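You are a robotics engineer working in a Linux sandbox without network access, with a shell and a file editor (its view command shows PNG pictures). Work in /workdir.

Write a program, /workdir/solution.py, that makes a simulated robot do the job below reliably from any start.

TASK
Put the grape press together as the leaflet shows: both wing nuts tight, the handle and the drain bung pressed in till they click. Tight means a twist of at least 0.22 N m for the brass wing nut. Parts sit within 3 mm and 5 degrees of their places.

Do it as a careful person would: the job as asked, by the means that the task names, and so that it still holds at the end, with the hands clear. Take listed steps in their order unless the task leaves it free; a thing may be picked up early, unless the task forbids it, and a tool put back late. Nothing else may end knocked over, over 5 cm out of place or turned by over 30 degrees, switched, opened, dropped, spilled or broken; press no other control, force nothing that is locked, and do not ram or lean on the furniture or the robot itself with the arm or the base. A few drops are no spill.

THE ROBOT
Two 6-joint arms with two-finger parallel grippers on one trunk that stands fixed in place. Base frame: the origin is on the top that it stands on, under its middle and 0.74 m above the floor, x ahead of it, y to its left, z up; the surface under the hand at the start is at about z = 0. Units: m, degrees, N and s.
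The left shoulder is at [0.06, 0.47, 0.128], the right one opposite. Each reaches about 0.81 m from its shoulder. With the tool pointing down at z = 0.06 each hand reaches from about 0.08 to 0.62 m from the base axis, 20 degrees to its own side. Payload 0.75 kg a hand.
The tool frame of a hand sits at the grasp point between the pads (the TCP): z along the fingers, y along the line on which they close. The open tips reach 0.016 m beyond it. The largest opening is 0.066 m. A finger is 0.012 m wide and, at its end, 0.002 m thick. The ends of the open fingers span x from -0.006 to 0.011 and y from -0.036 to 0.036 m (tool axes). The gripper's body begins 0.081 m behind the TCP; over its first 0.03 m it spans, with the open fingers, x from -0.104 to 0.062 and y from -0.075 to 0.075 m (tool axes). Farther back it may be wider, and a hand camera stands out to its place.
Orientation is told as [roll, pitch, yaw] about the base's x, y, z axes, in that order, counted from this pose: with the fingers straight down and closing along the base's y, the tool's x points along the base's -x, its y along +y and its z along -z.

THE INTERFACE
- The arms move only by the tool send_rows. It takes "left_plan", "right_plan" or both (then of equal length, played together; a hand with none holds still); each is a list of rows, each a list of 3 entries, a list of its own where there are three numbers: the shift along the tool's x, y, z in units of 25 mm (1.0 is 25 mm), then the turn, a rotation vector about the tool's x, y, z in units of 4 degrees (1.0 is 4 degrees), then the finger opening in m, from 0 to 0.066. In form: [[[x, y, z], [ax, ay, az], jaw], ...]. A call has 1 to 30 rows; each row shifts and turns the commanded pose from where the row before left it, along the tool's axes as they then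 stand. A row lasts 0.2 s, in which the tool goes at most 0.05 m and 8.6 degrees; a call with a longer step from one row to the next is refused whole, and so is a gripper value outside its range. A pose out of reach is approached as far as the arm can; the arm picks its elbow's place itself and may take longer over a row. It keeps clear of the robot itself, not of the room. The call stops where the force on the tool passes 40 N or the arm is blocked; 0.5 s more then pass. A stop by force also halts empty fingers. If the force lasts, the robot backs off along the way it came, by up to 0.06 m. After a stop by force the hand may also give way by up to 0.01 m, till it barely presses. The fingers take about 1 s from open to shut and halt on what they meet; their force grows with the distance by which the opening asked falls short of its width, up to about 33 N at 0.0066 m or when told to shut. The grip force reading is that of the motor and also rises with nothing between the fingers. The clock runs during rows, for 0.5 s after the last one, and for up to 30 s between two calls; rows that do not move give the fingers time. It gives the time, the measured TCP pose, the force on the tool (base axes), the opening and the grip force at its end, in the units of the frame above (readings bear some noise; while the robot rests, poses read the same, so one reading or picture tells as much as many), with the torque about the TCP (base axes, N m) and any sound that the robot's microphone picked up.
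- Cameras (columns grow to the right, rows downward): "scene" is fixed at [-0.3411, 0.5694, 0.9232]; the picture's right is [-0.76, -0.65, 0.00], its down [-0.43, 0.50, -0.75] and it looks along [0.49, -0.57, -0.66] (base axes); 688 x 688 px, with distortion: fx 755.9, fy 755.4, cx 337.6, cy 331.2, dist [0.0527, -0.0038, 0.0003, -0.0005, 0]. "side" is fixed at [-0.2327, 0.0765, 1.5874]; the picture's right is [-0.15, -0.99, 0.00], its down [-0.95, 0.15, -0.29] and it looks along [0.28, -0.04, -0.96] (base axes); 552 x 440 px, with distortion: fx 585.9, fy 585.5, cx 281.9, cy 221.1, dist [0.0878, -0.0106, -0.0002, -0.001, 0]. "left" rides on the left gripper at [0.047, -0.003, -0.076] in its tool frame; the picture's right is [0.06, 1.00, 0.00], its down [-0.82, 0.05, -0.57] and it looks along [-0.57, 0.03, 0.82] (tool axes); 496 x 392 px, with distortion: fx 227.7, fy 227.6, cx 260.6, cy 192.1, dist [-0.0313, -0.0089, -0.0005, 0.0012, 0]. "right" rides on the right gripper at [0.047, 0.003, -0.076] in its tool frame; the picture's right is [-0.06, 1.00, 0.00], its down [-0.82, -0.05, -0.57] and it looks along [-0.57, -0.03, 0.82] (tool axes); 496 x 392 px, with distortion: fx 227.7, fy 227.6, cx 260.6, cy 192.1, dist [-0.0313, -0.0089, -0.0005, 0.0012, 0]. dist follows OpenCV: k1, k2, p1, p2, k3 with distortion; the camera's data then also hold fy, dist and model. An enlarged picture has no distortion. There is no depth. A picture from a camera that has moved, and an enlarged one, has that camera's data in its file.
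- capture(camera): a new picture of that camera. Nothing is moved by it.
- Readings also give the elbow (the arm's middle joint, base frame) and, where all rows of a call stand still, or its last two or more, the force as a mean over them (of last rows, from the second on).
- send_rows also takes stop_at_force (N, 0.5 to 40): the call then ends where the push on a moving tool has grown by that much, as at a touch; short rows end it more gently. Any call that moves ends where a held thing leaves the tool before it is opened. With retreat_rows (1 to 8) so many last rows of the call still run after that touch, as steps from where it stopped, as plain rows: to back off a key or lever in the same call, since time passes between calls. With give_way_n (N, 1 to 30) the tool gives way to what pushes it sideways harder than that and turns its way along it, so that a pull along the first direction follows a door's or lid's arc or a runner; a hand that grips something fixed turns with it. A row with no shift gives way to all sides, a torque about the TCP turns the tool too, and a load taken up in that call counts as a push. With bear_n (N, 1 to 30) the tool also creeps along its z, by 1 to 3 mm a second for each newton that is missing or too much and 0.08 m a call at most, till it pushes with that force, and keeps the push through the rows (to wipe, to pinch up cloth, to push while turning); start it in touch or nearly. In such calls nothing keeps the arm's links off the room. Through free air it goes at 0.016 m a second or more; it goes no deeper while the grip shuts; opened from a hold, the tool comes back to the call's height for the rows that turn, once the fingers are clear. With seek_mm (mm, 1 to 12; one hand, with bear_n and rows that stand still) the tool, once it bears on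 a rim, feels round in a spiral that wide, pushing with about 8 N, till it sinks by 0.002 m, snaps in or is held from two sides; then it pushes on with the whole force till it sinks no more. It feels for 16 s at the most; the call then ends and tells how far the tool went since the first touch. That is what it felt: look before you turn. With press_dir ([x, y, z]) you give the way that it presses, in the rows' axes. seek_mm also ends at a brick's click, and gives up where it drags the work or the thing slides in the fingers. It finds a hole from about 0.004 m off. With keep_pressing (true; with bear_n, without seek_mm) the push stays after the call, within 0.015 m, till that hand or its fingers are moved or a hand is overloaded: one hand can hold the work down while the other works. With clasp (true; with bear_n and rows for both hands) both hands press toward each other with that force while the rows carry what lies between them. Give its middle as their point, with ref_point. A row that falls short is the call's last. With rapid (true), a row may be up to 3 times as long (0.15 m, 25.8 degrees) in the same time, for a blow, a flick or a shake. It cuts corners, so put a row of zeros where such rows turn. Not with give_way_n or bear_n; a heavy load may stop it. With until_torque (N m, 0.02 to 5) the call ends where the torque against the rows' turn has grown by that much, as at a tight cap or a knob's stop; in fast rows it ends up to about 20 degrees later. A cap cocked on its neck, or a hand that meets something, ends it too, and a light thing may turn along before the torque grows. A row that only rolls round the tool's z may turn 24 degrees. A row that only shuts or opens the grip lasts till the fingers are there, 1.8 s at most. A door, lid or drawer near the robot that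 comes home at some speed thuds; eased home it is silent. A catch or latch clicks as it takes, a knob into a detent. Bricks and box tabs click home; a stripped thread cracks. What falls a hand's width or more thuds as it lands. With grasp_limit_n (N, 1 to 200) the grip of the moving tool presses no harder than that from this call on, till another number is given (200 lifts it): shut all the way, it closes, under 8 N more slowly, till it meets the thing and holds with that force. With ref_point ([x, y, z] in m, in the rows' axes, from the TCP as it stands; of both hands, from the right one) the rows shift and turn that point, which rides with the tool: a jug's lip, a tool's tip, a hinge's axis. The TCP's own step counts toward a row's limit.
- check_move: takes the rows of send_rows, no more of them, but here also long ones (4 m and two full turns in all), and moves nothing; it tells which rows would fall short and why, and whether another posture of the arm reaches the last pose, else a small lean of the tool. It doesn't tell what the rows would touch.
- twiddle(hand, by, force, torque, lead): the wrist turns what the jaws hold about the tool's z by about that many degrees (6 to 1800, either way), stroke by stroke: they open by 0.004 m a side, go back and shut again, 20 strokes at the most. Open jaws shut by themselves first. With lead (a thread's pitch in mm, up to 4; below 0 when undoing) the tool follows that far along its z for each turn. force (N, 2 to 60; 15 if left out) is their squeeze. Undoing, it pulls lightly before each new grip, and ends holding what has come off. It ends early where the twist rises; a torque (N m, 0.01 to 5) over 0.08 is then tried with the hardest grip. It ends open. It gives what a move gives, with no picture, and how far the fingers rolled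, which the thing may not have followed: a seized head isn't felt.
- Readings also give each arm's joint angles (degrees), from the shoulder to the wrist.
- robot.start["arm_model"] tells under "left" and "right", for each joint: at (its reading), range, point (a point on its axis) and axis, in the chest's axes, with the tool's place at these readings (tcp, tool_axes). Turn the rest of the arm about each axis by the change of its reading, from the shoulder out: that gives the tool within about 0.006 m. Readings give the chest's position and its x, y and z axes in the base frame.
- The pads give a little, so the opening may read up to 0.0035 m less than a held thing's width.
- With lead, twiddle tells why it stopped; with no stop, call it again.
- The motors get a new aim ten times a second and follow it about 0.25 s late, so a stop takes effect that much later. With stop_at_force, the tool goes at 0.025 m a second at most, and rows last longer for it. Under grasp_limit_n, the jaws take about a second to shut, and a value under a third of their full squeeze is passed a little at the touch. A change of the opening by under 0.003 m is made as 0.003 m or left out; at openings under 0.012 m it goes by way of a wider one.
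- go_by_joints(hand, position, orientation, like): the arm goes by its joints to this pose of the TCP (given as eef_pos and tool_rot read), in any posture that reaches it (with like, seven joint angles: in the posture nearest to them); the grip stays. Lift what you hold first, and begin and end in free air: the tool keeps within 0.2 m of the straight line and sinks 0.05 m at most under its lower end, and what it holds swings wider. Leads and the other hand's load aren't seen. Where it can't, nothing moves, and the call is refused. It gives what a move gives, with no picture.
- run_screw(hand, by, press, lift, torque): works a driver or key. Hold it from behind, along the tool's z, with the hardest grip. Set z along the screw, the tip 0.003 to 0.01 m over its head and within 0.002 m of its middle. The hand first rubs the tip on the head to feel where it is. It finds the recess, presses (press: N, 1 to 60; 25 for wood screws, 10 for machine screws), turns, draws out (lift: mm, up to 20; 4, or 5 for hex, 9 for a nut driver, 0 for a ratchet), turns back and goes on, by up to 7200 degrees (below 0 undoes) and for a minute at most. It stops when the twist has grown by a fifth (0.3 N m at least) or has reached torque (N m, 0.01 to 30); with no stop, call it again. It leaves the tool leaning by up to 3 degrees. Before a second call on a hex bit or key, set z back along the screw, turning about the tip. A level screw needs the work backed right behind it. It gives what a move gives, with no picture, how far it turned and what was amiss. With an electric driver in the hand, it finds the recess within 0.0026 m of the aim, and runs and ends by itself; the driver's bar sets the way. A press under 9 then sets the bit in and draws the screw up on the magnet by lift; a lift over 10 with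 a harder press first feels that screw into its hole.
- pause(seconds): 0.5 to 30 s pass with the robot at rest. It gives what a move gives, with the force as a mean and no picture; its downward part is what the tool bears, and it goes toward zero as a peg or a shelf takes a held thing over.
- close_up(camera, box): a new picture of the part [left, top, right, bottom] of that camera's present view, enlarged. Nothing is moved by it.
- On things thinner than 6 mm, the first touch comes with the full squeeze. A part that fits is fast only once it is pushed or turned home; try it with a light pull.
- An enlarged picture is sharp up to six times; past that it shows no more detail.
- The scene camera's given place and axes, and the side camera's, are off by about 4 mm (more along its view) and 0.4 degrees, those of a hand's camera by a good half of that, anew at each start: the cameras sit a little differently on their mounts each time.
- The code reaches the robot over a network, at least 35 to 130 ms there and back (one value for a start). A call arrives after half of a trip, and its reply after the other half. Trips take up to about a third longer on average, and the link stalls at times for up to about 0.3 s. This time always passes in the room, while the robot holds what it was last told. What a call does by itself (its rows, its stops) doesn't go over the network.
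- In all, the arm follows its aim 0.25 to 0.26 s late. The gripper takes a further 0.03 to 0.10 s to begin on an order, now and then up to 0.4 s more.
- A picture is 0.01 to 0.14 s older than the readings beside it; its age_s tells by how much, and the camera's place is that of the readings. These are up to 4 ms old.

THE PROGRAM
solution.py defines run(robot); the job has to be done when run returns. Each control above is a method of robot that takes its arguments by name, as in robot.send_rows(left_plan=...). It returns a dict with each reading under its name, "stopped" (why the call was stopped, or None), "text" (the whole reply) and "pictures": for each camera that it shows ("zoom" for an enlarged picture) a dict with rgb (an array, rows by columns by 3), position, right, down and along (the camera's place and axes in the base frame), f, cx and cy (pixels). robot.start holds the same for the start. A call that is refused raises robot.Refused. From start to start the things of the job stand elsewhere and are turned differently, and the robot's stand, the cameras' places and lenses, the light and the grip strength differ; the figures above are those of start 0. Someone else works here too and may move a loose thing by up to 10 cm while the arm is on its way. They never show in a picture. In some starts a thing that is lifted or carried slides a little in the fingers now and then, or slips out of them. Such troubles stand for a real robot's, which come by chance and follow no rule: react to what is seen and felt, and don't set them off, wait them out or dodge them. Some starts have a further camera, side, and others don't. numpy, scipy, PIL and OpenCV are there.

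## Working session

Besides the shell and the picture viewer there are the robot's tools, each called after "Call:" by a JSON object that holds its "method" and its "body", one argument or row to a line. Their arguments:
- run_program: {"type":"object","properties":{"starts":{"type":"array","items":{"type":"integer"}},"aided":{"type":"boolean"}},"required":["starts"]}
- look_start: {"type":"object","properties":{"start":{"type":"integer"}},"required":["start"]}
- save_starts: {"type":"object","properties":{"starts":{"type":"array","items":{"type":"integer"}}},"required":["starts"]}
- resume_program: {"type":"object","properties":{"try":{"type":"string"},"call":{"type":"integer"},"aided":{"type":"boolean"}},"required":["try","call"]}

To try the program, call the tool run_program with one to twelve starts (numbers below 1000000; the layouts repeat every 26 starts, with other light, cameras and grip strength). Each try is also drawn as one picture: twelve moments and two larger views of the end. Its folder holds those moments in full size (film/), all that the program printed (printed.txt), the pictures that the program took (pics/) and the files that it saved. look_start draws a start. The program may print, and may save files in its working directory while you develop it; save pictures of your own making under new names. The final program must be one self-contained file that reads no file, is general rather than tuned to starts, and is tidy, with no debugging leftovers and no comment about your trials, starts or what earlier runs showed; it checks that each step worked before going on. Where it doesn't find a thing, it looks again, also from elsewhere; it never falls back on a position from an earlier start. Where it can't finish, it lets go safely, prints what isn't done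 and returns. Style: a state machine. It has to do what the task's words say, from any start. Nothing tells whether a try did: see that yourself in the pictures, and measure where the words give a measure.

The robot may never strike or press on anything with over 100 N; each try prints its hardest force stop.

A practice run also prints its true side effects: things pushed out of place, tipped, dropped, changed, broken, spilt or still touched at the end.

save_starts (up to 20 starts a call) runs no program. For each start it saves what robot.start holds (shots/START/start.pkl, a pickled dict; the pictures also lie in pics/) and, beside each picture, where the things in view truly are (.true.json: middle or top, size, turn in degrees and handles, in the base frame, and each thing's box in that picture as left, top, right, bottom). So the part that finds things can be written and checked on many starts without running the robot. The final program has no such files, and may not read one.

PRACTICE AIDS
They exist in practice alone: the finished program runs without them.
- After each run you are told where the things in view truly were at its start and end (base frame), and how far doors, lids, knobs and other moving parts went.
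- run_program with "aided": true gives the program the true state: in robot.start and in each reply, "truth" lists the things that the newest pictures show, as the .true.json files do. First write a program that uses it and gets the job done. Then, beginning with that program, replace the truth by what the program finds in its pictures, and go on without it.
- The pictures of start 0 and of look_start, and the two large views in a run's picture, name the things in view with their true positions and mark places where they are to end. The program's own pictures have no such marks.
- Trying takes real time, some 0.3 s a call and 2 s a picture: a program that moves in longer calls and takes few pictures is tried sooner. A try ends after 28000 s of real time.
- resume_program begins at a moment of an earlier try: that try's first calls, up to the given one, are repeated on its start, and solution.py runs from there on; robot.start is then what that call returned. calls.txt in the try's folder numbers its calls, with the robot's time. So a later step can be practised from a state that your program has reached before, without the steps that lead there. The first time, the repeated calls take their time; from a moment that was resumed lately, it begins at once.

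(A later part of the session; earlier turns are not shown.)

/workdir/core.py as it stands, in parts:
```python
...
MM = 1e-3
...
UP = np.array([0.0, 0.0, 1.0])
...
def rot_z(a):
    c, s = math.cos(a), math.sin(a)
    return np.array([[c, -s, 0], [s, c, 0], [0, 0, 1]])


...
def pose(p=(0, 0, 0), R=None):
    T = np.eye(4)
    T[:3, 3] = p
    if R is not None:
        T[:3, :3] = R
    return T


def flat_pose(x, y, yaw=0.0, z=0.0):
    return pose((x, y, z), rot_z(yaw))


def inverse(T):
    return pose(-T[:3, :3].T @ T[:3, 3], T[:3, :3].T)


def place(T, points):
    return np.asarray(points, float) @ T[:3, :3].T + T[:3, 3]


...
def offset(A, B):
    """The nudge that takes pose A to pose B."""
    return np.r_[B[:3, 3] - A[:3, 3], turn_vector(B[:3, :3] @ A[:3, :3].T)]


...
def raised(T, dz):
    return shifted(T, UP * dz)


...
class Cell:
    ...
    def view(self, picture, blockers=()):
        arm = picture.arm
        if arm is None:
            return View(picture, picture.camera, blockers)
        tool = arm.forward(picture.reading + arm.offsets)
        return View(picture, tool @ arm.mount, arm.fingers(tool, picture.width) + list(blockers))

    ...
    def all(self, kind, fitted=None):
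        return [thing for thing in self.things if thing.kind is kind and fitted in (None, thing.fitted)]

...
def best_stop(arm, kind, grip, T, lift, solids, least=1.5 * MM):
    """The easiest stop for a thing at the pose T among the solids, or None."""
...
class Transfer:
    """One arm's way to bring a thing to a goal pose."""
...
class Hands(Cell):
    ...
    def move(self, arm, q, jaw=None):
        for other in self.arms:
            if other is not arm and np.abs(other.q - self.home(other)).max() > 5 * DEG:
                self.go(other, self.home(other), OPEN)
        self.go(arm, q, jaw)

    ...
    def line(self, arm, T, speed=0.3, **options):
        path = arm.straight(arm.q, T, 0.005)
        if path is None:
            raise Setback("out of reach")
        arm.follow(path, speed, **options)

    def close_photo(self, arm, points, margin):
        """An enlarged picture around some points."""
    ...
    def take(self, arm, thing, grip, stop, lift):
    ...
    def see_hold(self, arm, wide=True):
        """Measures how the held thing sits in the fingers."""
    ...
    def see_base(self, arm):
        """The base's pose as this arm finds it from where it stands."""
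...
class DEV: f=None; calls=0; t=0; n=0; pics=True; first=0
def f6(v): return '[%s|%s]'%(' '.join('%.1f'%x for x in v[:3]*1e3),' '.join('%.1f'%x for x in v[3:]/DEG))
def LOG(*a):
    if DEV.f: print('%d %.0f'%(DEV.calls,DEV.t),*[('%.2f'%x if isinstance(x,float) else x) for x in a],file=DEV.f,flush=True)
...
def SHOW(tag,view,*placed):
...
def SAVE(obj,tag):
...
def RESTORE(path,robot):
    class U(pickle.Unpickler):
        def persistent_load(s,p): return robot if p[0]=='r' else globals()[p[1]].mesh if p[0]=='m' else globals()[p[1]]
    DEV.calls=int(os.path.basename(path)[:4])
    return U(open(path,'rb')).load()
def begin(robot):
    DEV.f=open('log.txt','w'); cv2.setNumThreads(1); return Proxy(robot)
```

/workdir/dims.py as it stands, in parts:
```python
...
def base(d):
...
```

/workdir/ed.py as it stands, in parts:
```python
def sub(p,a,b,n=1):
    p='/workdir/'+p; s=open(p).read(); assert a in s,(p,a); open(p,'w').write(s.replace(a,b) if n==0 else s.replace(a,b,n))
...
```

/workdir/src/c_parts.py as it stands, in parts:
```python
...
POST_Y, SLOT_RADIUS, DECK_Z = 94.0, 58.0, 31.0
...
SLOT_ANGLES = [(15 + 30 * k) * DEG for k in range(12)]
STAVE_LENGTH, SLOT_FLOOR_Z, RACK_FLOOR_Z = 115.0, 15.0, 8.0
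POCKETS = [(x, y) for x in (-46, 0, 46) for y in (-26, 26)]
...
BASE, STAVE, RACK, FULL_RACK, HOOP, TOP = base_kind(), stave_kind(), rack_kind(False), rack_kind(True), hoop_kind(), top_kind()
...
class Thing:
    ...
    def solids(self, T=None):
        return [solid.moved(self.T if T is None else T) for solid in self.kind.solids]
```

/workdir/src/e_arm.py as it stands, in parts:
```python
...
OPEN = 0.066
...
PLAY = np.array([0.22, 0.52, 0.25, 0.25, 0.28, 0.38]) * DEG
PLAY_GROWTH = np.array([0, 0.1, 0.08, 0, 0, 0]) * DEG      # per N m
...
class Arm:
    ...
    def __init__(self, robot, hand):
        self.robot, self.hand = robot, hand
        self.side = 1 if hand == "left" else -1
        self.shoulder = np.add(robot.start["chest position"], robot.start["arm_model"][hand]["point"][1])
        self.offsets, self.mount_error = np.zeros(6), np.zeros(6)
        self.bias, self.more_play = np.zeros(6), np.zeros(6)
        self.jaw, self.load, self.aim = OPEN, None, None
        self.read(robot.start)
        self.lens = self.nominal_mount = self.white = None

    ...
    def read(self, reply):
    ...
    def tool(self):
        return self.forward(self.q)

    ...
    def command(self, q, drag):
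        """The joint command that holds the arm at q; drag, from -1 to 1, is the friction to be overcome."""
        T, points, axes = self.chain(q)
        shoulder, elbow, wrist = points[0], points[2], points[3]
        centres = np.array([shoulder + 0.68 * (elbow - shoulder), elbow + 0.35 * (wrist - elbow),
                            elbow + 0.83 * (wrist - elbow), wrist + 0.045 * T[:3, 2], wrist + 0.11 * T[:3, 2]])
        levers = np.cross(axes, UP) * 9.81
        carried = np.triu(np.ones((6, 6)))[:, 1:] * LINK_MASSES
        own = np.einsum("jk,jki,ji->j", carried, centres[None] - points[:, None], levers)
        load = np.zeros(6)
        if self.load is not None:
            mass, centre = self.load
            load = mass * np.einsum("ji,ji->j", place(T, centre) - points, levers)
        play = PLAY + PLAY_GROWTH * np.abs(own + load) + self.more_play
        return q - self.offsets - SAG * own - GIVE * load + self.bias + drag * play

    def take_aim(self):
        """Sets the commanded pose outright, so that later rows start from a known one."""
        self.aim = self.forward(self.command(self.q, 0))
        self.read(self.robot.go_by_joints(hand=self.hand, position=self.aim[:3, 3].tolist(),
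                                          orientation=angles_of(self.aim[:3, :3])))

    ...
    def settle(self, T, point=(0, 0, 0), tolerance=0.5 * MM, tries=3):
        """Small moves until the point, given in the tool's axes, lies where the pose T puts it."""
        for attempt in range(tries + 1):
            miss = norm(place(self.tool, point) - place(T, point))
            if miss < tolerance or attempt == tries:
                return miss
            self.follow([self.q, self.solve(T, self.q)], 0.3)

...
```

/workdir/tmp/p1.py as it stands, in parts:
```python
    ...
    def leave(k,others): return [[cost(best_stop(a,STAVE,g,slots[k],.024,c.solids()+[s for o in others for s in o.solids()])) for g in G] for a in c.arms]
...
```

```bash
cd /workdir && cat src/i_plan.py src/j_hands.py x_1.py hooks.py build.py ed.py mv.py dev.py py
```

```text
# ---------------------------------------------------------------- planning a transfer

BACK_OFF = 0.04


class Stop:
    """The postures for taking or leaving a thing: with the open hand backed off, at the thing, and with it lifted."""

    def __init__(self, cost, back, at, lifted):
        self.cost, self.back, self.at, self.lifted = cost, back, at, lifted


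def near(solids, point, reach=0.36):
    return [s for s in solids if np.all(s.low < point + reach) and np.all(s.high > point - reach)]


def best_stop(arm, kind, grip, T, lift, solids, least=1.5 * MM):
    """The easiest stop for a thing at the pose T among the solids, or None."""
    tool, found = T @ grip.T, []
    for at in arm.postures(tool):
        back = arm.posture_near(tool @ pose(-Z * BACK_OFF), at)
        lifted = arm.posture_near(raised(tool, lift), at, 60 * DEG)
        if back is not None and lifted is not None:
            cost = max(map(arm.strain, (back, at, lifted)))
            if cost < 5:
                found.append(Stop(cost, back, at, lifted))
    if not found:
        return None
    stop, solids = min(found, key=lambda stop: stop.cost), near(solids, tool[:3, 3])
    entry = [arm_balls(arm, q, hand_balls(grip.opening)) for q in np.linspace(stop.at, stop.back, 5)]
    if gaps(entry, [solid.moved(T) for solid in kind.solids]).min() < 0.5 * MM:
        return None
    rising = np.linspace(stop.at, stop.lifted, 2 + int(lift / 0.015))
    room = min(gaps(entry, solids, 0.01, floor=-0.006).min(),
               gaps([arm_balls(arm, q, hand_balls(grip.width)) for q in rising], solids, 0.01, floor=-0.006).min())
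    stop.cost += (max(0.0, 0.009 - room) / 0.004) ** 2
    return stop if room > least else None


class Transfer:
    """One arm's way to bring a thing to a goal pose."""

    def __init__(self, arm, thing, grip, goal, take, leave):
        self.arm, self.thing, self.grip, self.goal, self.take, self.leave = arm, thing, grip, goal, take, leave
        self.cost = grip.cost + take.cost + leave.cost + 0.15 * travel_time(arm, take.lifted, leave.lifted)


def carried_balls(kind, hold, width):
    return np.vstack([hand_balls(width), balls_at(hold, kind.balls)])


# ---------------------------------------------------------------- taking, carrying and leaving things

class Setback(Exception):
    """A step did not go as planned."""


class Hands(Cell):
    """The moves that all steps share.  One arm works at a time while the other waits at home."""

    def __init__(self, robot):
        super().__init__(robot)
        self.held = self.hold = self.holder = None

    def move(self, arm, q, jaw=None):
        for other in self.arms:
            if other is not arm and np.abs(other.q - self.home(other)).max() > 5 * DEG:
                self.go(other, self.home(other), OPEN)
        self.go(arm, q, jaw)

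    def go(self, arm, q, jaw=None):
        if self.holder is arm:
            balls = carried_balls(self.held.kind, self.hold, arm.width)
        else:
            balls = np.vstack([hand_balls(arm.jaw), hand_balls(arm.jaw if jaw is None else jaw)])
        solids = self.solids(self.held)
        path = free_path(arm, arm.q, q, balls, solids)
        if path is None:
            raise Setback("no free path")
        if jaw is not None:
            arm.jaw = jaw
        arm.follow(path, np.clip(path_gaps(arm, path, balls, solids) / 0.025, 0.25, 1.0))

    def line(self, arm, T, speed=0.3, **options):
        path = arm.straight(arm.q, T, 0.005)
        if path is None:
            raise Setback("out of reach")
        arm.follow(path, speed, **options)

    def close_photo(self, arm, points, margin):
        """An enlarged picture around some points."""
        local = place(inverse(arm.camera(arm.reading)), points)
        uv, size = arm.lens.pixels(local), arm.lens.size
        pad = margin * arm.lens.f[0] / max(0.05, local[:, 2].mean())
        low, high = np.clip(uv.min(0) - pad, 0, size), np.clip(uv.max(0) + pad, 0, size)
        half = size / 2 * max(0.2, ((high - low) / size).max())
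        if half[0] > 0.42 * size[0]:
            return arm.photo()
        centre = np.clip((low + high) / 2, half, size - half)
        return arm.photo(np.r_[centre - half, centre + half])

    def refit(self, arm, thing, shift=4.0):
        """Fits a resting thing anew in a close picture."""
        kind = thing.kind
        picture = self.close_photo(arm, place(thing.T, kind.balls[:, :3]), 3 * shift * MM)
        view = self.view(picture, self.blockers(thing))
        cov = about(spread((shift, shift, 1.2), (0.8, 0.8, max(1.5, 0.04 * shift / kind.radius))), thing.T[:3, 3] - thing.centre)
        fit = find_pose(kind.mesh, thing.T, cov, [view])
        LOG('refit', kind.name, f6(offset(thing.T, fit.T)), fit.share, fit.count)  #D
        SHOW('refit ' + kind.name, view, (kind.mesh, fit.T))  #D
        if fit.share < 0.4 or fit.count < 40:
            raise Setback(f"the {kind.name} is not where it was")
        thing.T = fit.T

    def take(self, arm, thing, grip, stop, lift):
        self.move(arm, stop.back, grip.opening)
        self.refit(arm, thing)
        tool = thing.T @ grip.T
        arm.settle(tool @ pose(-Z * BACK_OFF), tolerance=1.5 * MM, tries=1)
        self.line(arm, tool)
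        LOG('at', f6(offset(tool, arm.tool)), 'q', arm.q / DEG)  #D
        arm.settle(tool, tolerance=1.0 * MM, tries=2)
        before = arm.tool
        arm.set_jaw(0)
        LOG('shut', f6(offset(tool, arm.tool)), arm.width * 1e3, arm.reply[arm.hand + '_finger_force'])  #D
        if not grip.width - 4.5 * MM < arm.width < grip.width + 2 * MM:
            raise Setback(f"the fingers missed the {thing.kind.name}")
        hold = inverse(before) @ thing.T
        hold[1, 3] = inverse(grip.T)[1, 3]
        self.held, self.hold, self.holder = thing, hold, arm
        arm.load = thing.kind.mass, place(hold, thing.kind.centre)
        self.line(arm, raised(arm.tool, lift))

    def see_hold(self, arm, wide=True):
        """Measures how the held thing sits in the fingers."""
        kind = self.held.kind
        picture = self.close_photo(arm, place(arm.tool @ self.hold, kind.balls[:, :3]), 0.012)
        view, tool = self.view(picture, self.blockers(self.held)), arm.forward(picture.reading + arm.offsets)
        cov = about(spread((2, 0.7, 2), (1.5, 3, 1.5)), self.hold[:3, 3] - PINCH * MM)
        fit = find_pose(kind.mesh, tool @ self.hold, turned(cov, tool[:3, :3]), [view])
        LOG('hold', kind.name, f6(offset(self.hold, inverse(tool) @ fit.T)), fit.share, fit.count, 'sd', f6(np.sqrt(np.diag(turned(fit.cov, tool[:3, :3].T)))), 'w', arm.width * 1e3)  #D
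        SHOW('hold ' + kind.name, view, (kind.mesh, fit.T))  #D
        if fit.share < 0.35 or fit.count < 40:
            raise Setback(f"the {kind.name} has slipped")
        self.hold = inverse(tool) @ fit.T

    def see_base(self, arm):
        """The base's pose as this arm finds it from where it stands."""
        picture = arm.photo()
        blockers = self.blockers(self.base, self.held)
        if self.holder is arm:
            blockers.append((self.held.kind.mesh, arm.tool @ self.hold))
        view, calibration = self.view(picture, blockers), self.calibration
        prior = calibration.base
        fit = fit_pose(BASE.mesh, prior, calibration.doubt(arm, picture.reading) + spread(0.8, 0.3), [view])
        LOG('base', f6(offset(prior, fit.T)), fit.share, fit.count, 'sd', f6(np.sqrt(np.diag(fit.cov))))  #D
        SHOW('base', view, (BASE.mesh, fit.T))  #D
        return fit.T if fit.share > 0.4 and fit.count > 80 else prior

    def let_go(self, arm, opening):
        thing = self.held
        thing.T = arm.tool @ self.hold
        self.held = self.holder = arm.load = None
        arm.set_jaw(opening)
        self.line(arm, arm.tool @ pose(-Z * BACK_OFF), 0.5)

def prepare(robot):
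    c=Hands(robot); c.rise()
    c.go_high(c.arms[1],c.home(c.arms[1]))
    for arm in c.arms:
        c.survey(arm,SURVEY_SPOTS); c.go_high(arm,c.home(arm))
    c.pictures+=[c.fixed_photo(n) for n in c.fixed_cameras]
    c.find_base()
    for arm in c.arms:
        c.calibrate(arm); c.go_high(arm,c.home(arm))
    c.find_things(); LOG('found',[(t.kind.name,t.centre.round(3).tolist()) for t in c.things if t.kind is not STAVE])
    SAVE(c,'found'); return c
def run(robot):
    robot=begin(robot); c=prepare(robot)
    for arm,k,gi in ((0,5,2),(0,0,1),(1,6,3),(1,11,2),(0,2,12)):
        arm=c.arms[arm]; opts=[]
        seat=pose(R=rot_z(SLOT_ANGLES[k]))@pose(np.array([SLOT_RADIUS,0,SLOT_FLOOR_Z])*MM)
        for th in c.all(STAVE,False):
            for g in (STAVE.grips[gi],STAVE.grips[gi+5]):
                a=best_stop(arm,STAVE,g,th.T,.026,c.solids(th))
                for S in (seat,seat@flat_pose(0,0,math.pi)):
                    b=a and best_stop(arm,STAVE,g,c.base.T@S,.024,c.solids(th))
                    if b: opts.append((Transfer(arm,th,g,S,a,b)))
        p=min(opts,key=lambda p:p.cost); LOG('== slot',k,arm.hand,p.cost)
        c.take(arm,p.thing,p.grip,p.take,.026)
        c.see_hold(arm)
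        c.move(arm,p.leave.lifted)
        c.see_hold(arm); B=c.see_base(arm)
        pic=c.close_photo(arm,place(arm.tool@c.hold,[[0,0,0],[0,0,.01]]),.02); SHOW('foot',c.view(pic),(STAVE.mesh,arm.tool@c.hold),(BASE.mesh,B))
        goal=B@p.goal
        def err(): return f6(offset(goal,arm.tool@c.hold))
        arm.settle(raised(goal,.024)@inverse(c.hold),c.hold[:3,3],1*MM,2); LOG('over',err())
        for z in (.019,.010,.003,-.004,-.011):
            c.line(arm,raised(goal,z)@inverse(c.hold),.12,learn=False); LOG('z',z*1e3,err(),arm.force)
        arm.aim=arm.aim; c.line(arm,arm.tool,.1,learn=False); LOG('relaxed',err())
        c.let_go(arm,p.grip.opening); p.thing.fitted=True
        p.thing.T=raised(goal,(p.thing.T-goal)[2,3]); c.refit(arm,p.thing,1.5); LOG('seat',f6(offset(B@p.goal,p.thing.T)))
        SAVE(c,'stave')

# ---- dev hooks
import pickle,time,sys,types,io,os,traceback
np.set_printoptions(precision=2,suppress=True,linewidth=220)
class DEV: f=None; calls=0; t=0; n=0; pics=True; first=0
def f6(v): return '[%s|%s]'%(' '.join('%.1f'%x for x in v[:3]*1e3),' '.join('%.1f'%x for x in v[3:]/DEG))
def LOG(*a):
    if DEV.f: print('%d %.0f'%(DEV.calls,DEV.t),*[('%.2f'%x if isinstance(x,float) else x) for x in a],file=DEV.f,flush=True)
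def raw(p): return dict(rgb=p.rgb,f=p.f[0],fy=p.f[1],cx=p.centre[0],cy=p.centre[1],camera=p.camera,hand=p.arm.hand if p.arm else None,reading=p.reading,width=p.width,white=p.white,**({} if p.dist is None else dict(dist=p.dist)))
def SHOW(tag,view,*placed):
    if not (DEV.f and DEV.pics): return
    pic=view.picture; im=(255*(pic.rgb/255.)**.7).astype(np.uint8).copy()
    for (m,T),col in zip(placed,[(0,255,255),(0,255,0),(255,0,255)]*9):
        o=view.outline(m,T,spacing=4.)
        for u in np.round(view.pixels(T,o.points)).astype(int): cv2.circle(im,(int(u[0]),int(u[1])),0,col,-1)
    os.makedirs('v',exist_ok=True); name='v/%04d_%s'%(DEV.calls,tag.replace(' ','_'))
    cv2.imwrite(name+'.jpg',im[...,::-1],[cv2.IMWRITE_JPEG_QUALITY,92])
    np.savez(name+'.npz',cam=inverse(view.to_camera),Ts=[T for m,T in placed],f=pic.f,c=pic.centre,dist=[] if pic.dist is None else pic.dist,white=pic.white,width=pic.width or 0,
             tool=pic.arm.forward(pic.reading+pic.arm.offsets) if pic.arm else np.eye(4),jpg=cv2.imencode('.jpg',pic.rgb,[cv2.IMWRITE_JPEG_QUALITY,97,cv2.IMWRITE_JPEG_SAMPLING_FACTOR,cv2.IMWRITE_JPEG_SAMPLING_FACTOR_444])[1])
class Proxy:
    def __init__(self,r): self.r=r; self.start=r.start; self.Refused=r.Refused
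    def __getattr__(self,n):
        f=getattr(self.r,n)
        def g(**k):
            DEV.calls+=1; out=f(**k); DEV.t=out.get('t',DEV.t)
            txt=out.get('text','')
            snd=[l for l in txt.split('\n') if 'sound' in l.lower() or 'microphone' in l.lower() or 'heard' in l.lower()]
            if out.get('stopped') or snd or n in('twiddle',): LOG('!!',n,out.get('stopped'),snd, txt[:400].replace('\n',' / ') if n=='twiddle' else '')
            return out
        return g
def _kinds(): return {n:v for n,v in globals().items() if isinstance(v,Kind)}
def SAVE(obj,tag):
    if not DEV.f: return
    K={id(v):('k',n) for n,v in _kinds().items()}
    for n,v in _kinds().items(): K[id(v.mesh)]=('m',n)
    class P(pickle.Pickler):
        def persistent_id(s,o):
            if isinstance(o,Proxy): return ('r',0)
            if isinstance(o,type) and globals().get(o.__name__) is o and o.__module__==Kind.__module__: return ('c',o.__name__)
            return K.get(id(o))
    os.makedirs('s',exist_ok=True)
    P(open('s/%04d_%s.pkl'%(DEV.calls,tag.replace(' ','_')),'wb')).dump(obj)
def RESTORE(path,robot):
    class U(pickle.Unpickler):
        def persistent_load(s,p): return robot if p[0]=='r' else globals()[p[1]].mesh if p[0]=='m' else globals()[p[1]]
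    DEV.calls=int(os.path.basename(path)[:4])
    return U(open(path,'rb')).load()
def begin(robot):
    DEV.f=open('log.txt','w'); cv2.setNumThreads(1); return Proxy(robot)
import glob,sys,re
def text(): return ''.join(open(f).read() for f in sorted(glob.glob('/workdir/src/*.py')))
if __name__=='__main__':
    t=text(); hooks=open('/workdir/hooks.py').read()
    open('/workdir/core.py','w').write(t+hooks)
    if len(sys.argv)>1:
        if sys.argv[1]=='final': out=''.join(l for l in t.splitlines(True) if not l.rstrip().endswith('#D'))
        else: out=t+hooks+open(sys.argv[1]).read()
        open('/workdir/solution.py','w').write(out)
def sub(p,a,b,n=1):
    p='/workdir/'+p; s=open(p).read(); assert a in s,(p,a); open(p,'w').write(s.replace(a,b) if n==0 else s.replace(a,b,n))
def between(p,a,b,new):
    """replace from the start of a up to the start of b (b=None: end of file)"""
    p='/workdir/'+p; s=open(p).read(); i=s.index(a); j=len(s) if b is None else s.index(b,i+1); open(p,'w').write(s[:i]+new+s[j:])
import sys,glob,cv2,numpy as np
from tools_m import montage
# mv.py run cols size pattern...
run=sys.argv[1]; cols=int(sys.argv[2]); size=int(sys.argv[3]); fs=[]
for p in sys.argv[4:]: fs+=sorted(glob.glob(f'/workdir/runs/{run}/v/{p}*.jpg'))
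ims=[]
for f in fs:
    im=cv2.imread(f)[...,::-1]; k=size/im.shape[1]; im=cv2.resize(im,None,fx=k,fy=k,interpolation=cv2.INTER_AREA if k<1 else cv2.INTER_CUBIC).copy()
    cv2.putText(im,f.split('/')[-3][:3]+'.'+f.split('/')[-3][9:]+' '+f.split('/')[-1][:-4],(3,12),0,.42,(0,0,255),1); ims.append(im)
montage(ims,cols,'/workdir/tmp/a.png'); print(len(ims))
from core import *
from tools_m import montage, load
import pickle
np.set_printoptions(precision=2,suppress=True,linewidth=200)
def overlay(pic,placed,scale=1,blockers=(),gamma=0.75,spacing=3.,crop=None):
    """placed: (mesh, T in camera)"""
    im=(255*(pic.rgb/255.)**gamma).astype(np.uint8)
    if scale!=1: im=cv2.resize(im,None,fx=scale,fy=scale,interpolation=cv2.INTER_CUBIC)
    tri=triangles_in_view(list(placed)+list(blockers)); al=[]
    for m,T in placed:
        o=Outline(pic,m,T,tri,spacing=spacing/scale,limit=4000)
        uv=(pic.pixels(place(T,o.points))+.5)*scale-.5; al.append(uv)
        for u in np.round(uv).astype(int): cv2.circle(im,(int(u[0]),int(u[1])),0,(0,255,255),-1)
    if crop is not None:
        al=np.vstack(al)
        if len(al):
            lo=np.maximum(al.min(0)-crop,0).astype(int); hi=(al.max(0)+crop).astype(int); im=im[lo[1]:hi[1],lo[0]:hi[0]]
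    return im
def fitsize(im,s): 
    k=s/max(im.shape[:2]); return cv2.resize(im,None,fx=k,fy=k,interpolation=cv2.INTER_AREA if k<1 else cv2.INTER_CUBIC)
def fit_dims(maker,d,free,views,sig=(12,8,5,3,2,1.5,1,1),verbose=True,dsig=5.):
    """views: list of [picture, T_world_obj(list), prior sigma(6)]; pose nudge per view"""
    d=dict(d); d0=dict(d); X=[np.zeros(6) for v in views]; nf=len(free)
    for sg in sig:
        m=maker(d); dm=[(maker({**d,k:d[k]+0.05}).corners-m.corners)/0.05 for k in free]
        rows=[]
        for i,(pic,T,pr) in enumerate(views):
            Ci=inverse(pic.camera); Tc=Ci@nudged(T,X[i]); o=Outline(pic,m,Tc,triangles_in_view([(m,Tc)]),limit=1500)
            if len(o)==0: continue
            uv=pic.pixels(place(Tc,o.points)); c,w=edge_candidates(pic,o,uv,int(max(3,2.5*sg)))
            J=np.zeros((len(o),nf+6*len(views)))
            for k in range(nf):
                e=m.edges[o.edge]; dp=dm[k][e[:,0]]*(1-o.share[:,None])+dm[k][e[:,1]]*o.share[:,None]
                J[:,k]=((pic.pixels(place(Tc,o.points+dp*0.01))-uv)*o.normal).sum(1)/0.01
            for k in range(6):
                v=X[i].copy(); v[k]+=1e-5
                J[:,nf+6*i+k]=((pic.pixels(place(Ci@nudged(T,v),o.points))-uv)*o.normal).sum(1)/1e-5
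            rows.append((J,c,w))
        J,c,w=(np.concatenate(a) for a in zip(*rows))
        P=np.r_[np.full(nf,1/dsig**2),np.concatenate([1/np.array(v[2])**2 for v in views])]; x0=np.r_[[d[k]-d0[k] for k in free],np.concatenate(X)]
        dx=np.zeros(len(P))
        for it in range(8):
            r=c-(J@dx)[:,None]; p=w*np.exp(-.5*(r/sg)**2); p/=p.sum(1,keepdims=True)+0.15; W=p.sum(1); t=(p*c).sum(1)
            H=J.T@(J*W[:,None])/(4*sg**2)+np.diag(P); dx=np.linalg.solve(H,J.T@t/(4*sg**2)-P*x0)
        for k,n in enumerate(free): d[n]+=dx[k]
        for i in range(len(views)): X[i]+=dx[nf+6*i:nf+6*i+6]
    sd=np.sqrt(np.diag(np.linalg.inv(H)))
    if verbose: print(', '.join(f'{n}={d[n]:.1f}({sd[k]:.1f})' for k,n in enumerate(free)),' inl %.2f'%W.mean())
    return d,[nudged(v[1],x) for v,x in zip(views,X)]
class Fake:
    def __init__(self,start): self.start=start
def survey_cell(s):
    import glob
    d=pickle.load(open(glob.glob(f'/workdir/runs/012_start{s}/survey.pkl')[0],'rb'))
    c=Cell(Fake(d['start']))
    for a,m,v in zip(c.arms,d['mounts'],d['x'][:24].reshape(2,12)): a.nominal_mount=m; a.offsets=v[:6]; a.mount_error=v[6:]
    c.calibration=Calibration(c.arms,d['base'])
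    c.pictures=[unraw(r,c) for r in d['pics']]
    return c
def unraw(r,c):
    p=Picture(r,r['camera'])
    if r['hand']: p.arm=c.arms[HANDS.index(r['hand'])]; p.reading=r['reading']; p.width=r['width']
    return p
def bright(rgb,g=.7): return (255*(rgb/255.)**g).astype(np.uint8)
def found_cell(s):
    import os
    f=f'/workdir/tmp/things_{s}.pkl'
    if not os.path.exists(f):
        c=survey_cell(s); c.find_things()
        pickle.dump((c.robot.start,[(a.nominal_mount,a.offsets,a.mount_error) for a in c.arms],[([n for n,v in globals().items() if v is t.kind and n.isupper()][0],t.T) for t in c.things]),open(f,'wb'))
    st,A,th=pickle.load(open(f,'rb')); c=Cell(Fake(st))
    for a,v in zip(c.arms,A): a.nominal_mount,a.offsets,a.mount_error=v
    c.things=[Thing(globals()[n],T) for n,T in th]; c.base=c.things[0]; c.calibration=Calibration(c.arms,c.base.T)
    return c
LAY=[2,3,5,6,7,9,12,14,16,19,22,23]
def shot(f):
    z=np.load(f); d=dict(rgb=cv2.imdecode(z['jpg'],1),f=z['f'][0],fy=z['f'][1],cx=z['c'][0],cy=z['c'][1])
    if len(z['dist']): d['dist']=z['dist']
    p=Picture(d,z['cam'],z['white']); p.width=float(z['width']); p.tool=z['tool']; return p,z['Ts']
def shots(pat):
    import glob; return [shot(f) for f in sorted(glob.glob('/workdir/runs/'+pat+'.npz'))]
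#!/bin/bash
cd /workdir; PYTHONPATH=/workdir:$PYTHONPATH exec python3 "$@"
```

```bash
cd /workdir && cat runs/013_start4/log.txt | cut -c1-220; ls runs/013_start4 runs/013_start4/s; tail -5 runs/013_start4/calls.txt; ls start0/pics
```

```text
67 142 found [('base', [0.297, 0.0, -0.0]), ('leaflet', [0.519, 0.04, 0.1]), ('rack', [0.232, -0.249, 0.014]), ('rack', [0.213, 0.154, 0.015]), ('beam', [0.39, 0.488, 0.046]), ('follower', [0.315, -0.401, 0.02]), ('eared
67 142 == slot 5 left 0.32
69 157 refit stave [1.7 0.6 0.1|0.3 0.0 -0.0] 0.67 398
71 161 at [-0.1 0.8 -2.7|0.2 0.1 -0.0] q [-66.22  10.3   98.67  -9.14  76.3  120.14]
74 165 shut [-0.2 0.6 -0.6|0.0 0.0 -0.1] 10.80 32.60
76 167 hold stave [-2.8 0.7 0.6|-0.2 -0.0 0.1] 0.65 437 sd [0.1 0.1 0.2|0.1 0.1 0.2] w 10.80
79 175 hold stave [0.3 -0.1 -0.4|0.0 -0.0 -0.2] 0.62 441 sd [0.1 0.1 0.2|0.1 0.1 0.2] w 10.80
80 175 base [0.4 0.4 -0.5|0.1 0.2 0.1] 0.76 455 sd [0.1 0.1 0.2|0.2 0.2 0.1]
83 178 over [-0.3 0.6 24.1|0.1 0.0 -0.1]
84 180 z 19.00 [-0.1 -0.7 20.8|-0.2 -0.0 -0.2] [ 0.5 -2.3 -1.1]
85 182 z 10.00 [-0.6 -1.0 12.1|-0.2 -0.1 -0.1] [-2.2  3.1 -3.1]
86 184 z 3.00 [-0.8 -0.7 3.6|-0.2 0.1 -0.1] [-3.3  5.  -5.2]
87 185 z -4.00 [-0.5 -1.0 -1.2|-0.3 -0.0 -0.1] [-1.8  1.  -2.4]
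88 187 z -11.00 [-0.0 -3.2 -1.2|-1.0 -0.3 0.0] [-0.3  1.7  1.9]
89 189 relaxed [-0.0 -2.9 -1.3|-1.0 -0.3 -0.0]
92 192 refit stave [0.2 0.5 0.1|-0.2 -0.2 -0.3] 0.64 476
92 192 seat [0.2 0.5 -1.1|-0.2 -0.2 -0.3]
92 192 == slot 0 left 3.68
94 196 refit stave [1.1 1.3 0.9|0.2 -0.3 0.1] 0.66 332
95 199 at [-0.0 1.1 0.7|0.1 0.1 -0.1] q [-67.42  -0.35 111.13   0.24  69.26 -63.72]
97 201 shut [-0.4 0.1 0.3|-0.1 0.0 -0.1] 10.80 33.00
99 203 hold stave [-0.1 -0.2 0.2|0.2 -0.1 -0.1] 0.69 389 sd [0.1 0.1 0.2|0.0 0.1 0.2] w 10.80
102 212 hold stave [0.1 0.0 -0.1|-0.0 -0.0 0.2] 0.68 408 sd [0.1 0.1 0.2|0.0 0.1 0.2] w 10.80
103 212 base [0.0 -1.0 -0.4|0.1 -0.0 0.1] 0.66 460 sd [0.1 0.1 0.3|0.2 0.2 0.1]
106 215 over [-0.7 0.3 26.6|-0.1 0.0 -0.1]
107 217 z 19.00 [-0.8 1.3 18.9|0.2 0.1 -0.1] [ 1.5 -2.5 -0.3]
108 219 z 10.00 [-0.5 -0.1 13.9|-0.4 -0.2 -0.0] [-7.3  9.3 -3.6]
109 220 z 3.00 [-0.6 0.4 3.1|0.1 0.1 -0.0] [-0.8 -1.  -0.3]
110 222 z -4.00 [0.1 -0.2 -0.6|-0.4 -0.2 0.0] [-8.8 12.1 -4.5]
111 224 z -11.00 [1.6 -3.3 -0.9|-1.1 -0.6 0.0] [-0.6  2.2  2. ]
112 226 relaxed [0.8 -3.1 -0.8|-1.1 -0.5 0.0]
115 229 refit stave [0.3 -0.9 1.2|-0.6 -0.4 -0.1] 0.60 459
115 229 seat [0.3 -0.9 0.4|-0.6 -0.4 -0.1]
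115 229 == slot 6 right 0.67
118 240 refit stave [1.0 1.6 0.5|0.4 0.4 -0.2] 0.67 297
120 244 at [-0.1 0.3 -0.7|-0.1 0.1 0.2] q [  50.59    1.74  111.53   16.32   80.05 -133.4 ]
121 245 shut [-0.1 0.5 -0.7|-0.1 0.1 0.2] 10.80 32.90
123 247 hold stave [0.2 1.2 -0.2|-0.6 0.0 0.1] 0.68 390 sd [0.5 0.1 0.3|0.1 0.3 0.2] w 10.80
125 251 hold stave [0.1 -0.1 -0.5|0.0 -0.1 -0.2] 0.70 434 sd [0.1 0.1 0.2|0.1 0.1 0.2] w 10.80
126 251 base [0.8 1.4 -0.3|0.0 0.2 0.0] 0.78 334 sd [0.1 0.2 0.2|0.2 0.2 0.1]
128 253 over [0.0 0.4 24.6|0.1 -0.0 -0.1]
129 254 z 19.00 [-0.6 -0.1 16.7|-0.1 0.2 -0.1] [ 3.5  5.3 -0.8]
130 256 z 10.00 [-0.7 -0.3 10.4|-0.0 0.1 -0.1] [4.6 9.6 2.2]
131 258 z 3.00 [-0.9 -0.6 2.1|-0.1 0.1 0.1] [-0.4  0.5 -2.4]
132 260 z -4.00 [-0.7 0.9 -0.5|0.4 0.1 0.1] [-2.1 -3.1 -1.3]
133 262 z -11.00 [-0.2 4.1 -0.6|1.2 -0.2 -0.0] [-0.9 -1.4  4.2]
134 263 relaxed [-0.4 4.1 -0.6|1.2 -0.1 -0.1]
137 266 refit stave [0.1 -1.9 0.1|0.1 -0.1 0.1] 0.67 451
137 266 seat [0.1 -1.9 -0.5|0.1 -0.1 0.1]
137 266 == slot 11 right 1.61
139 271 refit stave [-1.4 -0.3 0.5|0.2 0.3 -0.0] 0.66 402
141 275 at [-0.3 0.4 -0.2|0.0 0.3 -0.0] q [ 46.52 -18.38 130.63  -7.68  61.5   50.76]
142 276 shut [-0.4 0.4 -0.3|0.0 0.3 -0.1] 10.80 33.20
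144 278 hold stave [0.9 -0.3 -0.1|0.4 0.4 -0.2] 0.67 415 sd [0.1 0.1 0.2|0.1 0.1 0.2] w 10.80
146 284 hold stave [-1.0 0.0 -0.0|-0.0 -0.6 -0.0] 0.62 405 sd [0.1 0.1 0.2|0.1 0.1 0.2] w 10.80
147 284 base [0.5 -0.6 -0.3|0.1 0.1 0.1] 0.72 287 sd [0.1 0.2 0.4|0.2 0.2 0.1]
150 287 over [-1.0 0.3 22.7|0.0 0.1 0.1]
151 289 z 19.00 [0.6 -1.9 17.6|-0.3 -0.1 -0.2] [-6.3 -9.7 -6.6]
152 291 z 10.00 [-0.7 -0.7 9.5|-0.1 0.1 -0.2] [ -9.2 -13.1  -7. ]
153 293 z 3.00 [-0.4 -1.3 1.8|-0.3 0.1 -0.2] [ -7.5 -10.8  -7.1]
154 294 z -4.00 [-0.1 0.2 -0.8|0.1 -0.1 -0.1] [ -8.5 -11.6  -4.8]
155 296 z -11.00 [2.0 3.2 -0.9|0.8 -0.6 0.0] [5.3 6.5 9.5]
156 298 relaxed [1.9 3.1 -0.4|0.8 -0.6 0.0]
159 301 refit stave [-0.5 -0.9 0.2|-0.0 0.2 0.1] 0.63 482
159 301 seat [-0.5 -0.9 -0.2|-0.0 0.2 0.1]
159 301 == slot 2 left 1.02
162 311 refit stave [1.0 0.4 0.8|0.5 -0.3 0.2] 0.63 478
164 315 at [-0.2 0.7 -0.9|0.3 0.1 0.2] q [ -66.46   17.19   88.24    4.94   84.09 -154.01]
166 317 shut [-0.2 -0.1 0.0|-0.0 0.0 -0.2] 21.80 32.70
168 319 hold stave [-0.6 1.0 0.3|-0.4 0.6 0.3] 0.64 507 sd [0.1 0.1 0.1|0.1 0.1 0.3] w 21.80
170 323 hold stave [-0.9 0.0 -0.2|-0.0 -0.6 -0.1] 0.69 497 sd [0.1 0.1 0.1|0.1 0.1 0.3] w 21.80
171 323 base [0.8 -0.5 -0.5|0.1 0.1 0.2] 0.61 224 sd [0.2 0.3 0.5|0.3 0.2 0.2]
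174 326 over [-0.1 0.6 23.4|0.2 0.1 -0.2]
175 328 z 19.00 [0.2 -0.1 18.5|-0.0 -0.1 -0.0] [-0.5  2.1 -2.9]
176 330 z 10.00 [1.0 -2.5 17.1|-0.7 -0.6 -0.2] [ 3.3 -8.1  8.3]
177 332 z 3.00 [1.6 -4.1 16.9|-1.4 -0.8 -0.2] [-0.5 -1.4  8.8]
178 334 z -4.00 [1.0 -7.6 16.1|-2.2 -1.2 -0.2] [-3.2  3.7  9.5]
179 337 z -11.00 [0.6 -7.7 11.8|-2.5 -1.2 -0.3] [-9.  12.6  8.4]
180 338 relaxed [0.6 -7.7 11.8|-2.5 -1.3 -0.3]
183 341 refit stave [-0.7 0.6 -0.6|0.4 0.4 -0.1] 0.02 629
runs/013_start4:
calls.txt
film
film.png
log.txt
pics
printed.txt
s
solution.py
v

runs/013_start4/s:
0067_found.pkl
0092_stave.pkl
0115_stave.pkl
0137_stave.pkl
0159_stave.pkl
179 337.0 s send_rows
180 338.4 s send_rows
181 339.4 s send_rows
182 341.4 s send_rows
183 341.4 s close_up
000_left.json
000_left.png
000_right.json
000_right.png
000_scene.json
000_scene.png
000_side.json
000_side.png
```

View /workdir/start0/pics/000_scene.png

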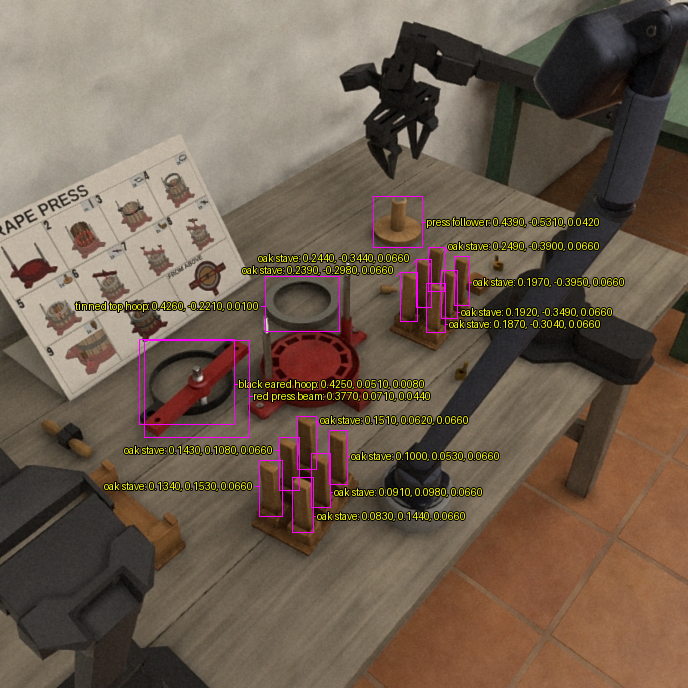

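```bash
cd /workdir && cat > tmp/e1.py <<'E'
from ed import *
sub('src/c_parts.py','115.0, 15.0, 8.0','114.7, 13.0, 8.0')
sub('src/e_arm.py','self.jaw, self.load, self.aim = OPEN, None, None','self.jaw, self.load, self.push, self.aim = OPEN, None, None, None')
sub('src/e_arm.py','''        play = PLAY + PLAY_GROWTH''','''        if self.push is not None:
            force, point = self.push
            load = load - np.cross(axes, place(T, point) - points) @ force
        play = PLAY + PLAY_GROWTH''')
E
./py tmp/e1.py; cat > x_2.py <<'E'

def run(robot):
    robot=begin(robot); c=RESTORE('/workdir/runs/013_start4/s/0159_stave.pkl',robot)
    for a in c.arms: a.push=None
    arm,k,gi=c.arms[0],3,2; opts=[]
    seat=pose(R=rot_z(SLOT_ANGLES[k]))@pose(np.array([SLOT_RADIUS,0,SLOT_FLOOR_Z])*MM)
    for k in (1,4):
      seat=pose(R=rot_z(SLOT_ANGLES[k]))@pose(np.array([SLOT_RADIUS,0,SLOT_FLOOR_Z])*MM)
      for th in c.all(STAVE,False):
        for g in (STAVE.grips[gi],STAVE.grips[gi+5]):
            a=best_stop(arm,STAVE,g,th.T,.026,c.solids(th))
            for S in (seat,seat@flat_pose(0,0,math.pi)):
                b=a and best_stop(arm,STAVE,g,c.base.T@S,.024,c.solids(th),least=0)
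                if b: opts.append((Transfer(arm,th,g,S,a,b)))
    p=min(opts,key=lambda p:p.cost); LOG('== slot',p.goal[:3,3]*1e3,arm.hand,p.cost)
    c.take(arm,p.thing,p.grip,p.take,.026)
    c.move(arm,p.leave.lifted); SAVE(c,'over')
    def measure():
        c.see_hold(arm); B=c.see_base(arm); return B@p.goal
    for mode in ('plain','seek'):
      for d in ([(0,0),(1.2,0),(-1.2,0),(0,1.2),(0,-1.2),(2.2,0),(-2.2,0),(0,2.2),(0,-2.2)] if mode=='plain' else [(3,0),(-3,0),(0,3),(0,-3),(2.5,2.5)]):
        goal=measure(); aim=goal@pose(np.r_[d,0]*MM)
        def err(): return f6(offset(np.eye(4),inverse(goal)@arm.tool@c.hold))
        arm.settle(raised(aim,.021)@inverse(c.hold),c.hold[:3,3],.5*MM,3); LOG('##',mode,d,'over',err())
        if mode=='plain':
            c.line(arm,raised(aim,.010)@inverse(c.hold),.12,learn=False); LOG('z10',err(),arm.force)
            pic=c.close_photo(arm,place(arm.tool@c.hold,[[0,0,0],[0,0,.01]]),.02); SHOW('foot',c.view(pic),(STAVE.mesh,arm.tool@c.hold),(BASE.mesh,goal@inverse(p.goal)))
        else:
            t=DEV.t
            r=robot.send_rows(left_plan=[[[0,0,0],[0,0,0],0]]*2,bear_n=6,seek_mm=5,press_dir=(arm.tool[:3,:3].T@-UP).tolist()); arm.read(r)
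            LOG('seek',err(),DEV.t-t,[l for l in r['text'].split('\n') if not l.startswith(('left_','right_','chest','t:'))])
            arm.take_aim()
        c.line(arm,raised(arm.tool,.026-(arm.tool@c.hold-goal)[2,3]),.3,learn=False)
        c.line(arm,raised(goal,.026)@inverse(c.hold),.3)
E
python3 build.py x_2.py
```

```text
(no output)
```

Call:
{"method": "resume_program", "body": {
  "try": "013_start4",
  "call": 159
}}

```text
start 4: the program ran to its end; ended at 531 s after 133 calls; force stops 0; side effects: gp stave5 is still touched; picture: runs/014_start4/film.png
truly, at the start (base frame, m): oak stave middle [0.191, 0.203, 0.066], turned -94.0 degrees; oak stave middle [0.243, 0.199, 0.066], turned -94.0 degrees; oak stave middle [0.187, 0.157, 0.066], turned -94.0 degrees; oak stave middle [0.239, 0.153, 0.066], turned -94.0 degrees; oak stave middle [0.184, 0.111, 0.066], turned -94.0 degrees; oak stave middle [0.236, 0.107, 0.066], turned -94.0 degrees; oak stave middle [0.206, -0.203, 0.066], turned -92.0 degrees; oak stave middle [0.258, -0.205, 0.066], turned -92.0 degrees; oak stave middle [0.205, -0.249, 0.066], turned -92.0 degrees; oak stave middle [0.257, -0.251, 0.066], turned -92.0 degrees; oak stave middle [0.203, -0.295, 0.066], turned -92.0 degrees; oak stave middle [0.255, -0.297, 0.066], turned -92.0 degrees; black eared hoop middle [0.411, 0.115, 0.008], turned -82.0 degrees; tinned top hoop middle [0.398, -0.189, 0.01], turned -97.0 degrees; press follower middle [0.315, -0.401, 0.042], turned -87.0 degrees; red press beam middle [0.39, 0.488, 0.044], turned -154.0 degrees
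truly, at the end (base frame, m): oak stave middle [0.191, 0.203, 0.066], turned -94.0 degrees; oak stave middle [0.243, 0.199, 0.066], turned -94.0 degrees; oak stave middle [0.351, 0.015, 0.07], turned 15.0 degrees; oak stave middle [0.239, 0.153, 0.066], turned -94.0 degrees; oak stave middle [0.237, 0.015, 0.07], turned -15.0 degrees; oak stave middle [0.255, 0.042, 0.095], turned -45.0 degrees; oak stave middle [0.239, -0.015, 0.07], turned -165.0 degrees; oak stave middle [0.258, -0.205, 0.066], turned -92.0 degrees; oak stave middle [0.205, -0.249, 0.066], turned -92.0 degrees; oak stave middle [0.257, -0.251, 0.066], turned -92.0 degrees; oak stave middle [0.203, -0.295, 0.066], turned -92.0 degrees; oak stave middle [0.351, -0.015, 0.07], turned -15.0 degrees; black eared hoop middle [0.411, 0.115, 0.008], turned -82.0 degrees; tinned top hoop middle [0.398, -0.189, 0.01], turned -97.0 degrees; press follower middle [0.315, -0.401, 0.042], turned -87.0 degrees; red press beam middle [0.39, 0.488, 0.044], turned -154.0 degrees
```

```bash
cd /workdir; grep -v ' base \[' runs/014_start4/log.txt | cut -c1-330 | sed 's/ sd \[.*//' 
```

```text
159 0 == slot [-41.01  41.01  13.  ] left 5.10
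162 309 refit stave [0.0 0.8 1.5|0.1 -0.2 -0.2] 0.62 404
164 313 at [-1.4 0.3 -0.6|0.0 0.1 -0.1] q [-68.69   8.4  100.64   9.93  66.95 -68.25]
167 317 shut [0.3 0.1 -1.0|-0.1 0.1 0.2] 10.80 33.40
170 324 hold stave [0.7 -0.0 0.0|0.1 0.6 -0.4] 0.69 293
173 327 ## plain (0, 0) over [-0.0 -0.4 21.0|-0.0 -0.0 0.1]
174 329 z10 [-2.6 1.2 20.0|0.2 1.1 -0.2] [ 0.1 -6.3 10. ]
178 332 hold stave [-1.5 1.8 -0.0|-1.0 -0.9 0.3] 0.67 337
182 337 ## plain (1.2, 0) over [0.9 -0.2 21.3|-0.1 0.1 -0.1]
183 339 z10 [-0.7 1.2 19.7|0.3 1.0 -0.0] [-0.7  0.   5.3]
187 342 hold stave [-1.3 0.2 0.0|-0.1 -0.8 -0.1] 0.72 299
191 347 ## plain (-1.2, 0) over [-2.0 0.4 21.2|0.0 0.2 -0.0]
192 349 z10 [-4.3 0.3 20.3|0.3 1.0 0.0] [ 1.7 -4.3  8. ]
196 352 hold stave [-0.7 -0.2 0.1|0.1 -0.3 0.3] 0.70 304
200 356 ## plain (0, 1.2) over [0.1 1.5 19.9|-0.1 -0.3 -0.1]
201 358 z10 [1.4 1.1 8.1|-0.0 -0.2 0.1] [-0.8  0.2 -3.6]
205 361 hold stave [0.4 -0.5 -0.0|0.3 0.2 -0.0] 0.69 264
209 366 ## plain (0, -1.2) over [0.4 -1.0 21.2|-0.1 0.0 0.0]
210 368 z10 [-1.8 0.3 19.8|0.2 0.9 -0.1] [-0.2 -1.7  8.8]
214 371 hold stave [-1.5 0.5 0.0|-0.3 -0.8 -0.1] 0.72 302
218 375 ## plain (2.2, 0) over [2.5 0.3 20.7|0.1 -0.1 0.2]
219 377 z10 [0.4 2.2 19.7|0.3 0.8 -0.2] [  1.9 -10.   11.9]
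223 380 hold stave [-2.4 0.2 0.1|-0.1 -1.4 -0.1] 0.70 311
227 385 ## plain (-2.2, 0) over [-3.5 0.4 21.3|0.1 0.2 -0.0]
228 387 z10 [-4.8 -0.1 20.4|0.3 1.0 -0.2] [-2.   8.6  3.4]
232 390 hold stave [-0.1 -0.2 -0.1|0.1 -0.0 0.2] 0.68 288
236 395 ## plain (0, 2.2) over [0.5 2.2 20.3|0.1 -0.1 0.1]
237 397 z10 [1.0 1.6 9.7|0.0 -0.2 0.1] [ 3.7 -7.3  2.9]
241 400 hold stave [0.4 0.4 -0.1|-0.2 0.1 -0.4] 0.65 308
245 405 ## plain (0, -2.2) over [0.6 -2.7 21.2|-0.1 -0.1 -0.0]
246 407 z10 [-2.8 -0.4 19.7|0.4 1.0 -0.4] [  2.6 -11.1  13.3]
250 410 hold stave [-2.0 -0.4 0.1|0.3 -1.1 0.4] 0.70 316
254 415 ## seek (3, 0) over [3.3 -0.0 21.1|-0.0 -0.0 -0.1]
255 434 seek [-3.4 2.1 -0.7|0.6 1.4 0.4] 18.90 ["left joints allow a turn about the tool's z of: [290.0, -60.0]", 'the left tool went since the first touch: [0.0012, -0.0014, -0.0028]']
259 438 hold stave [-0.6 0.1 -2.6|-0.1 -0.3 -0.0] 0.68 328
261 440 ## seek (-3, 0) over [-3.2 0.2 20.7|-0.1 0.0 -0.2]
262 458 seek [-3.4 2.4 15.2|0.6 1.8 0.1] 17.60 ["left joints allow a turn about the tool's z of: [290.0, -60.0]", 'the left tool went since the first touch: [-0.0036, 0.0031, -0.0047]']
266 462 hold stave [-2.9 -3.3 -4.4|2.0 -1.5 -0.2] 0.68 297
270 466 ## seek (0, 3) over [0.0 2.9 20.8|-0.0 -0.0 -0.0]
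271 481 !! send_rows stopped in row 2 (left hand): it sank and bears again, or is held from two sides; the commanded pose is now the measured one [] 
271 481 seek [-0.7 1.9 -1.4|1.0 0.7 0.1] 14.90 ["left joints allow a turn about the tool's z of: [280.0, -60.0]", 'the left tool went since the first touch: [0.0003, 0.0042, -0.0211]', 'stopped in row 2 (left hand): it sank and bears again, or is held from two sides; the commanded pose is now the measured one']
275 486 hold stave [-1.0 2.0 -3.1|-1.2 -0.6 0.2] 0.61 339
279 490 ## seek (0, -3) over [0.7 -2.6 21.2|0.1 0.1 -0.1]
280 508 seek [-0.1 -3.6 14.9|0.7 1.9 -0.1] 17.60 ["left joints allow a turn about the tool's z of: [280.0, -60.0]", 'the left tool went since the first touch: [-0.0014, 0.0053, -0.0049]']
284 512 hold stave [-5.0 -1.8 -4.6|1.2 -2.9 -0.2] 0.66 311
288 517 ## seek (2.5, 2.5) over [1.4 3.2 20.8|0.1 0.2 -0.0]
289 527 !! send_rows stopped in row 2 (left hand): it sank and bears again, or is held from two sides; the commanded pose is now the measured one [] 
289 527 seek [-0.4 1.0 0.7|0.4 0.6 -0.1] 9.90 ["left joints allow a turn about the tool's z of: [280.0, -60.0]", 'the left tool went since the first touch: [0.0015, 0.0022, -0.0187]', 'stopped in row 2 (left hand): it sank and bears again, or is held from two sides; the commanded pose is now the measured one']
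```

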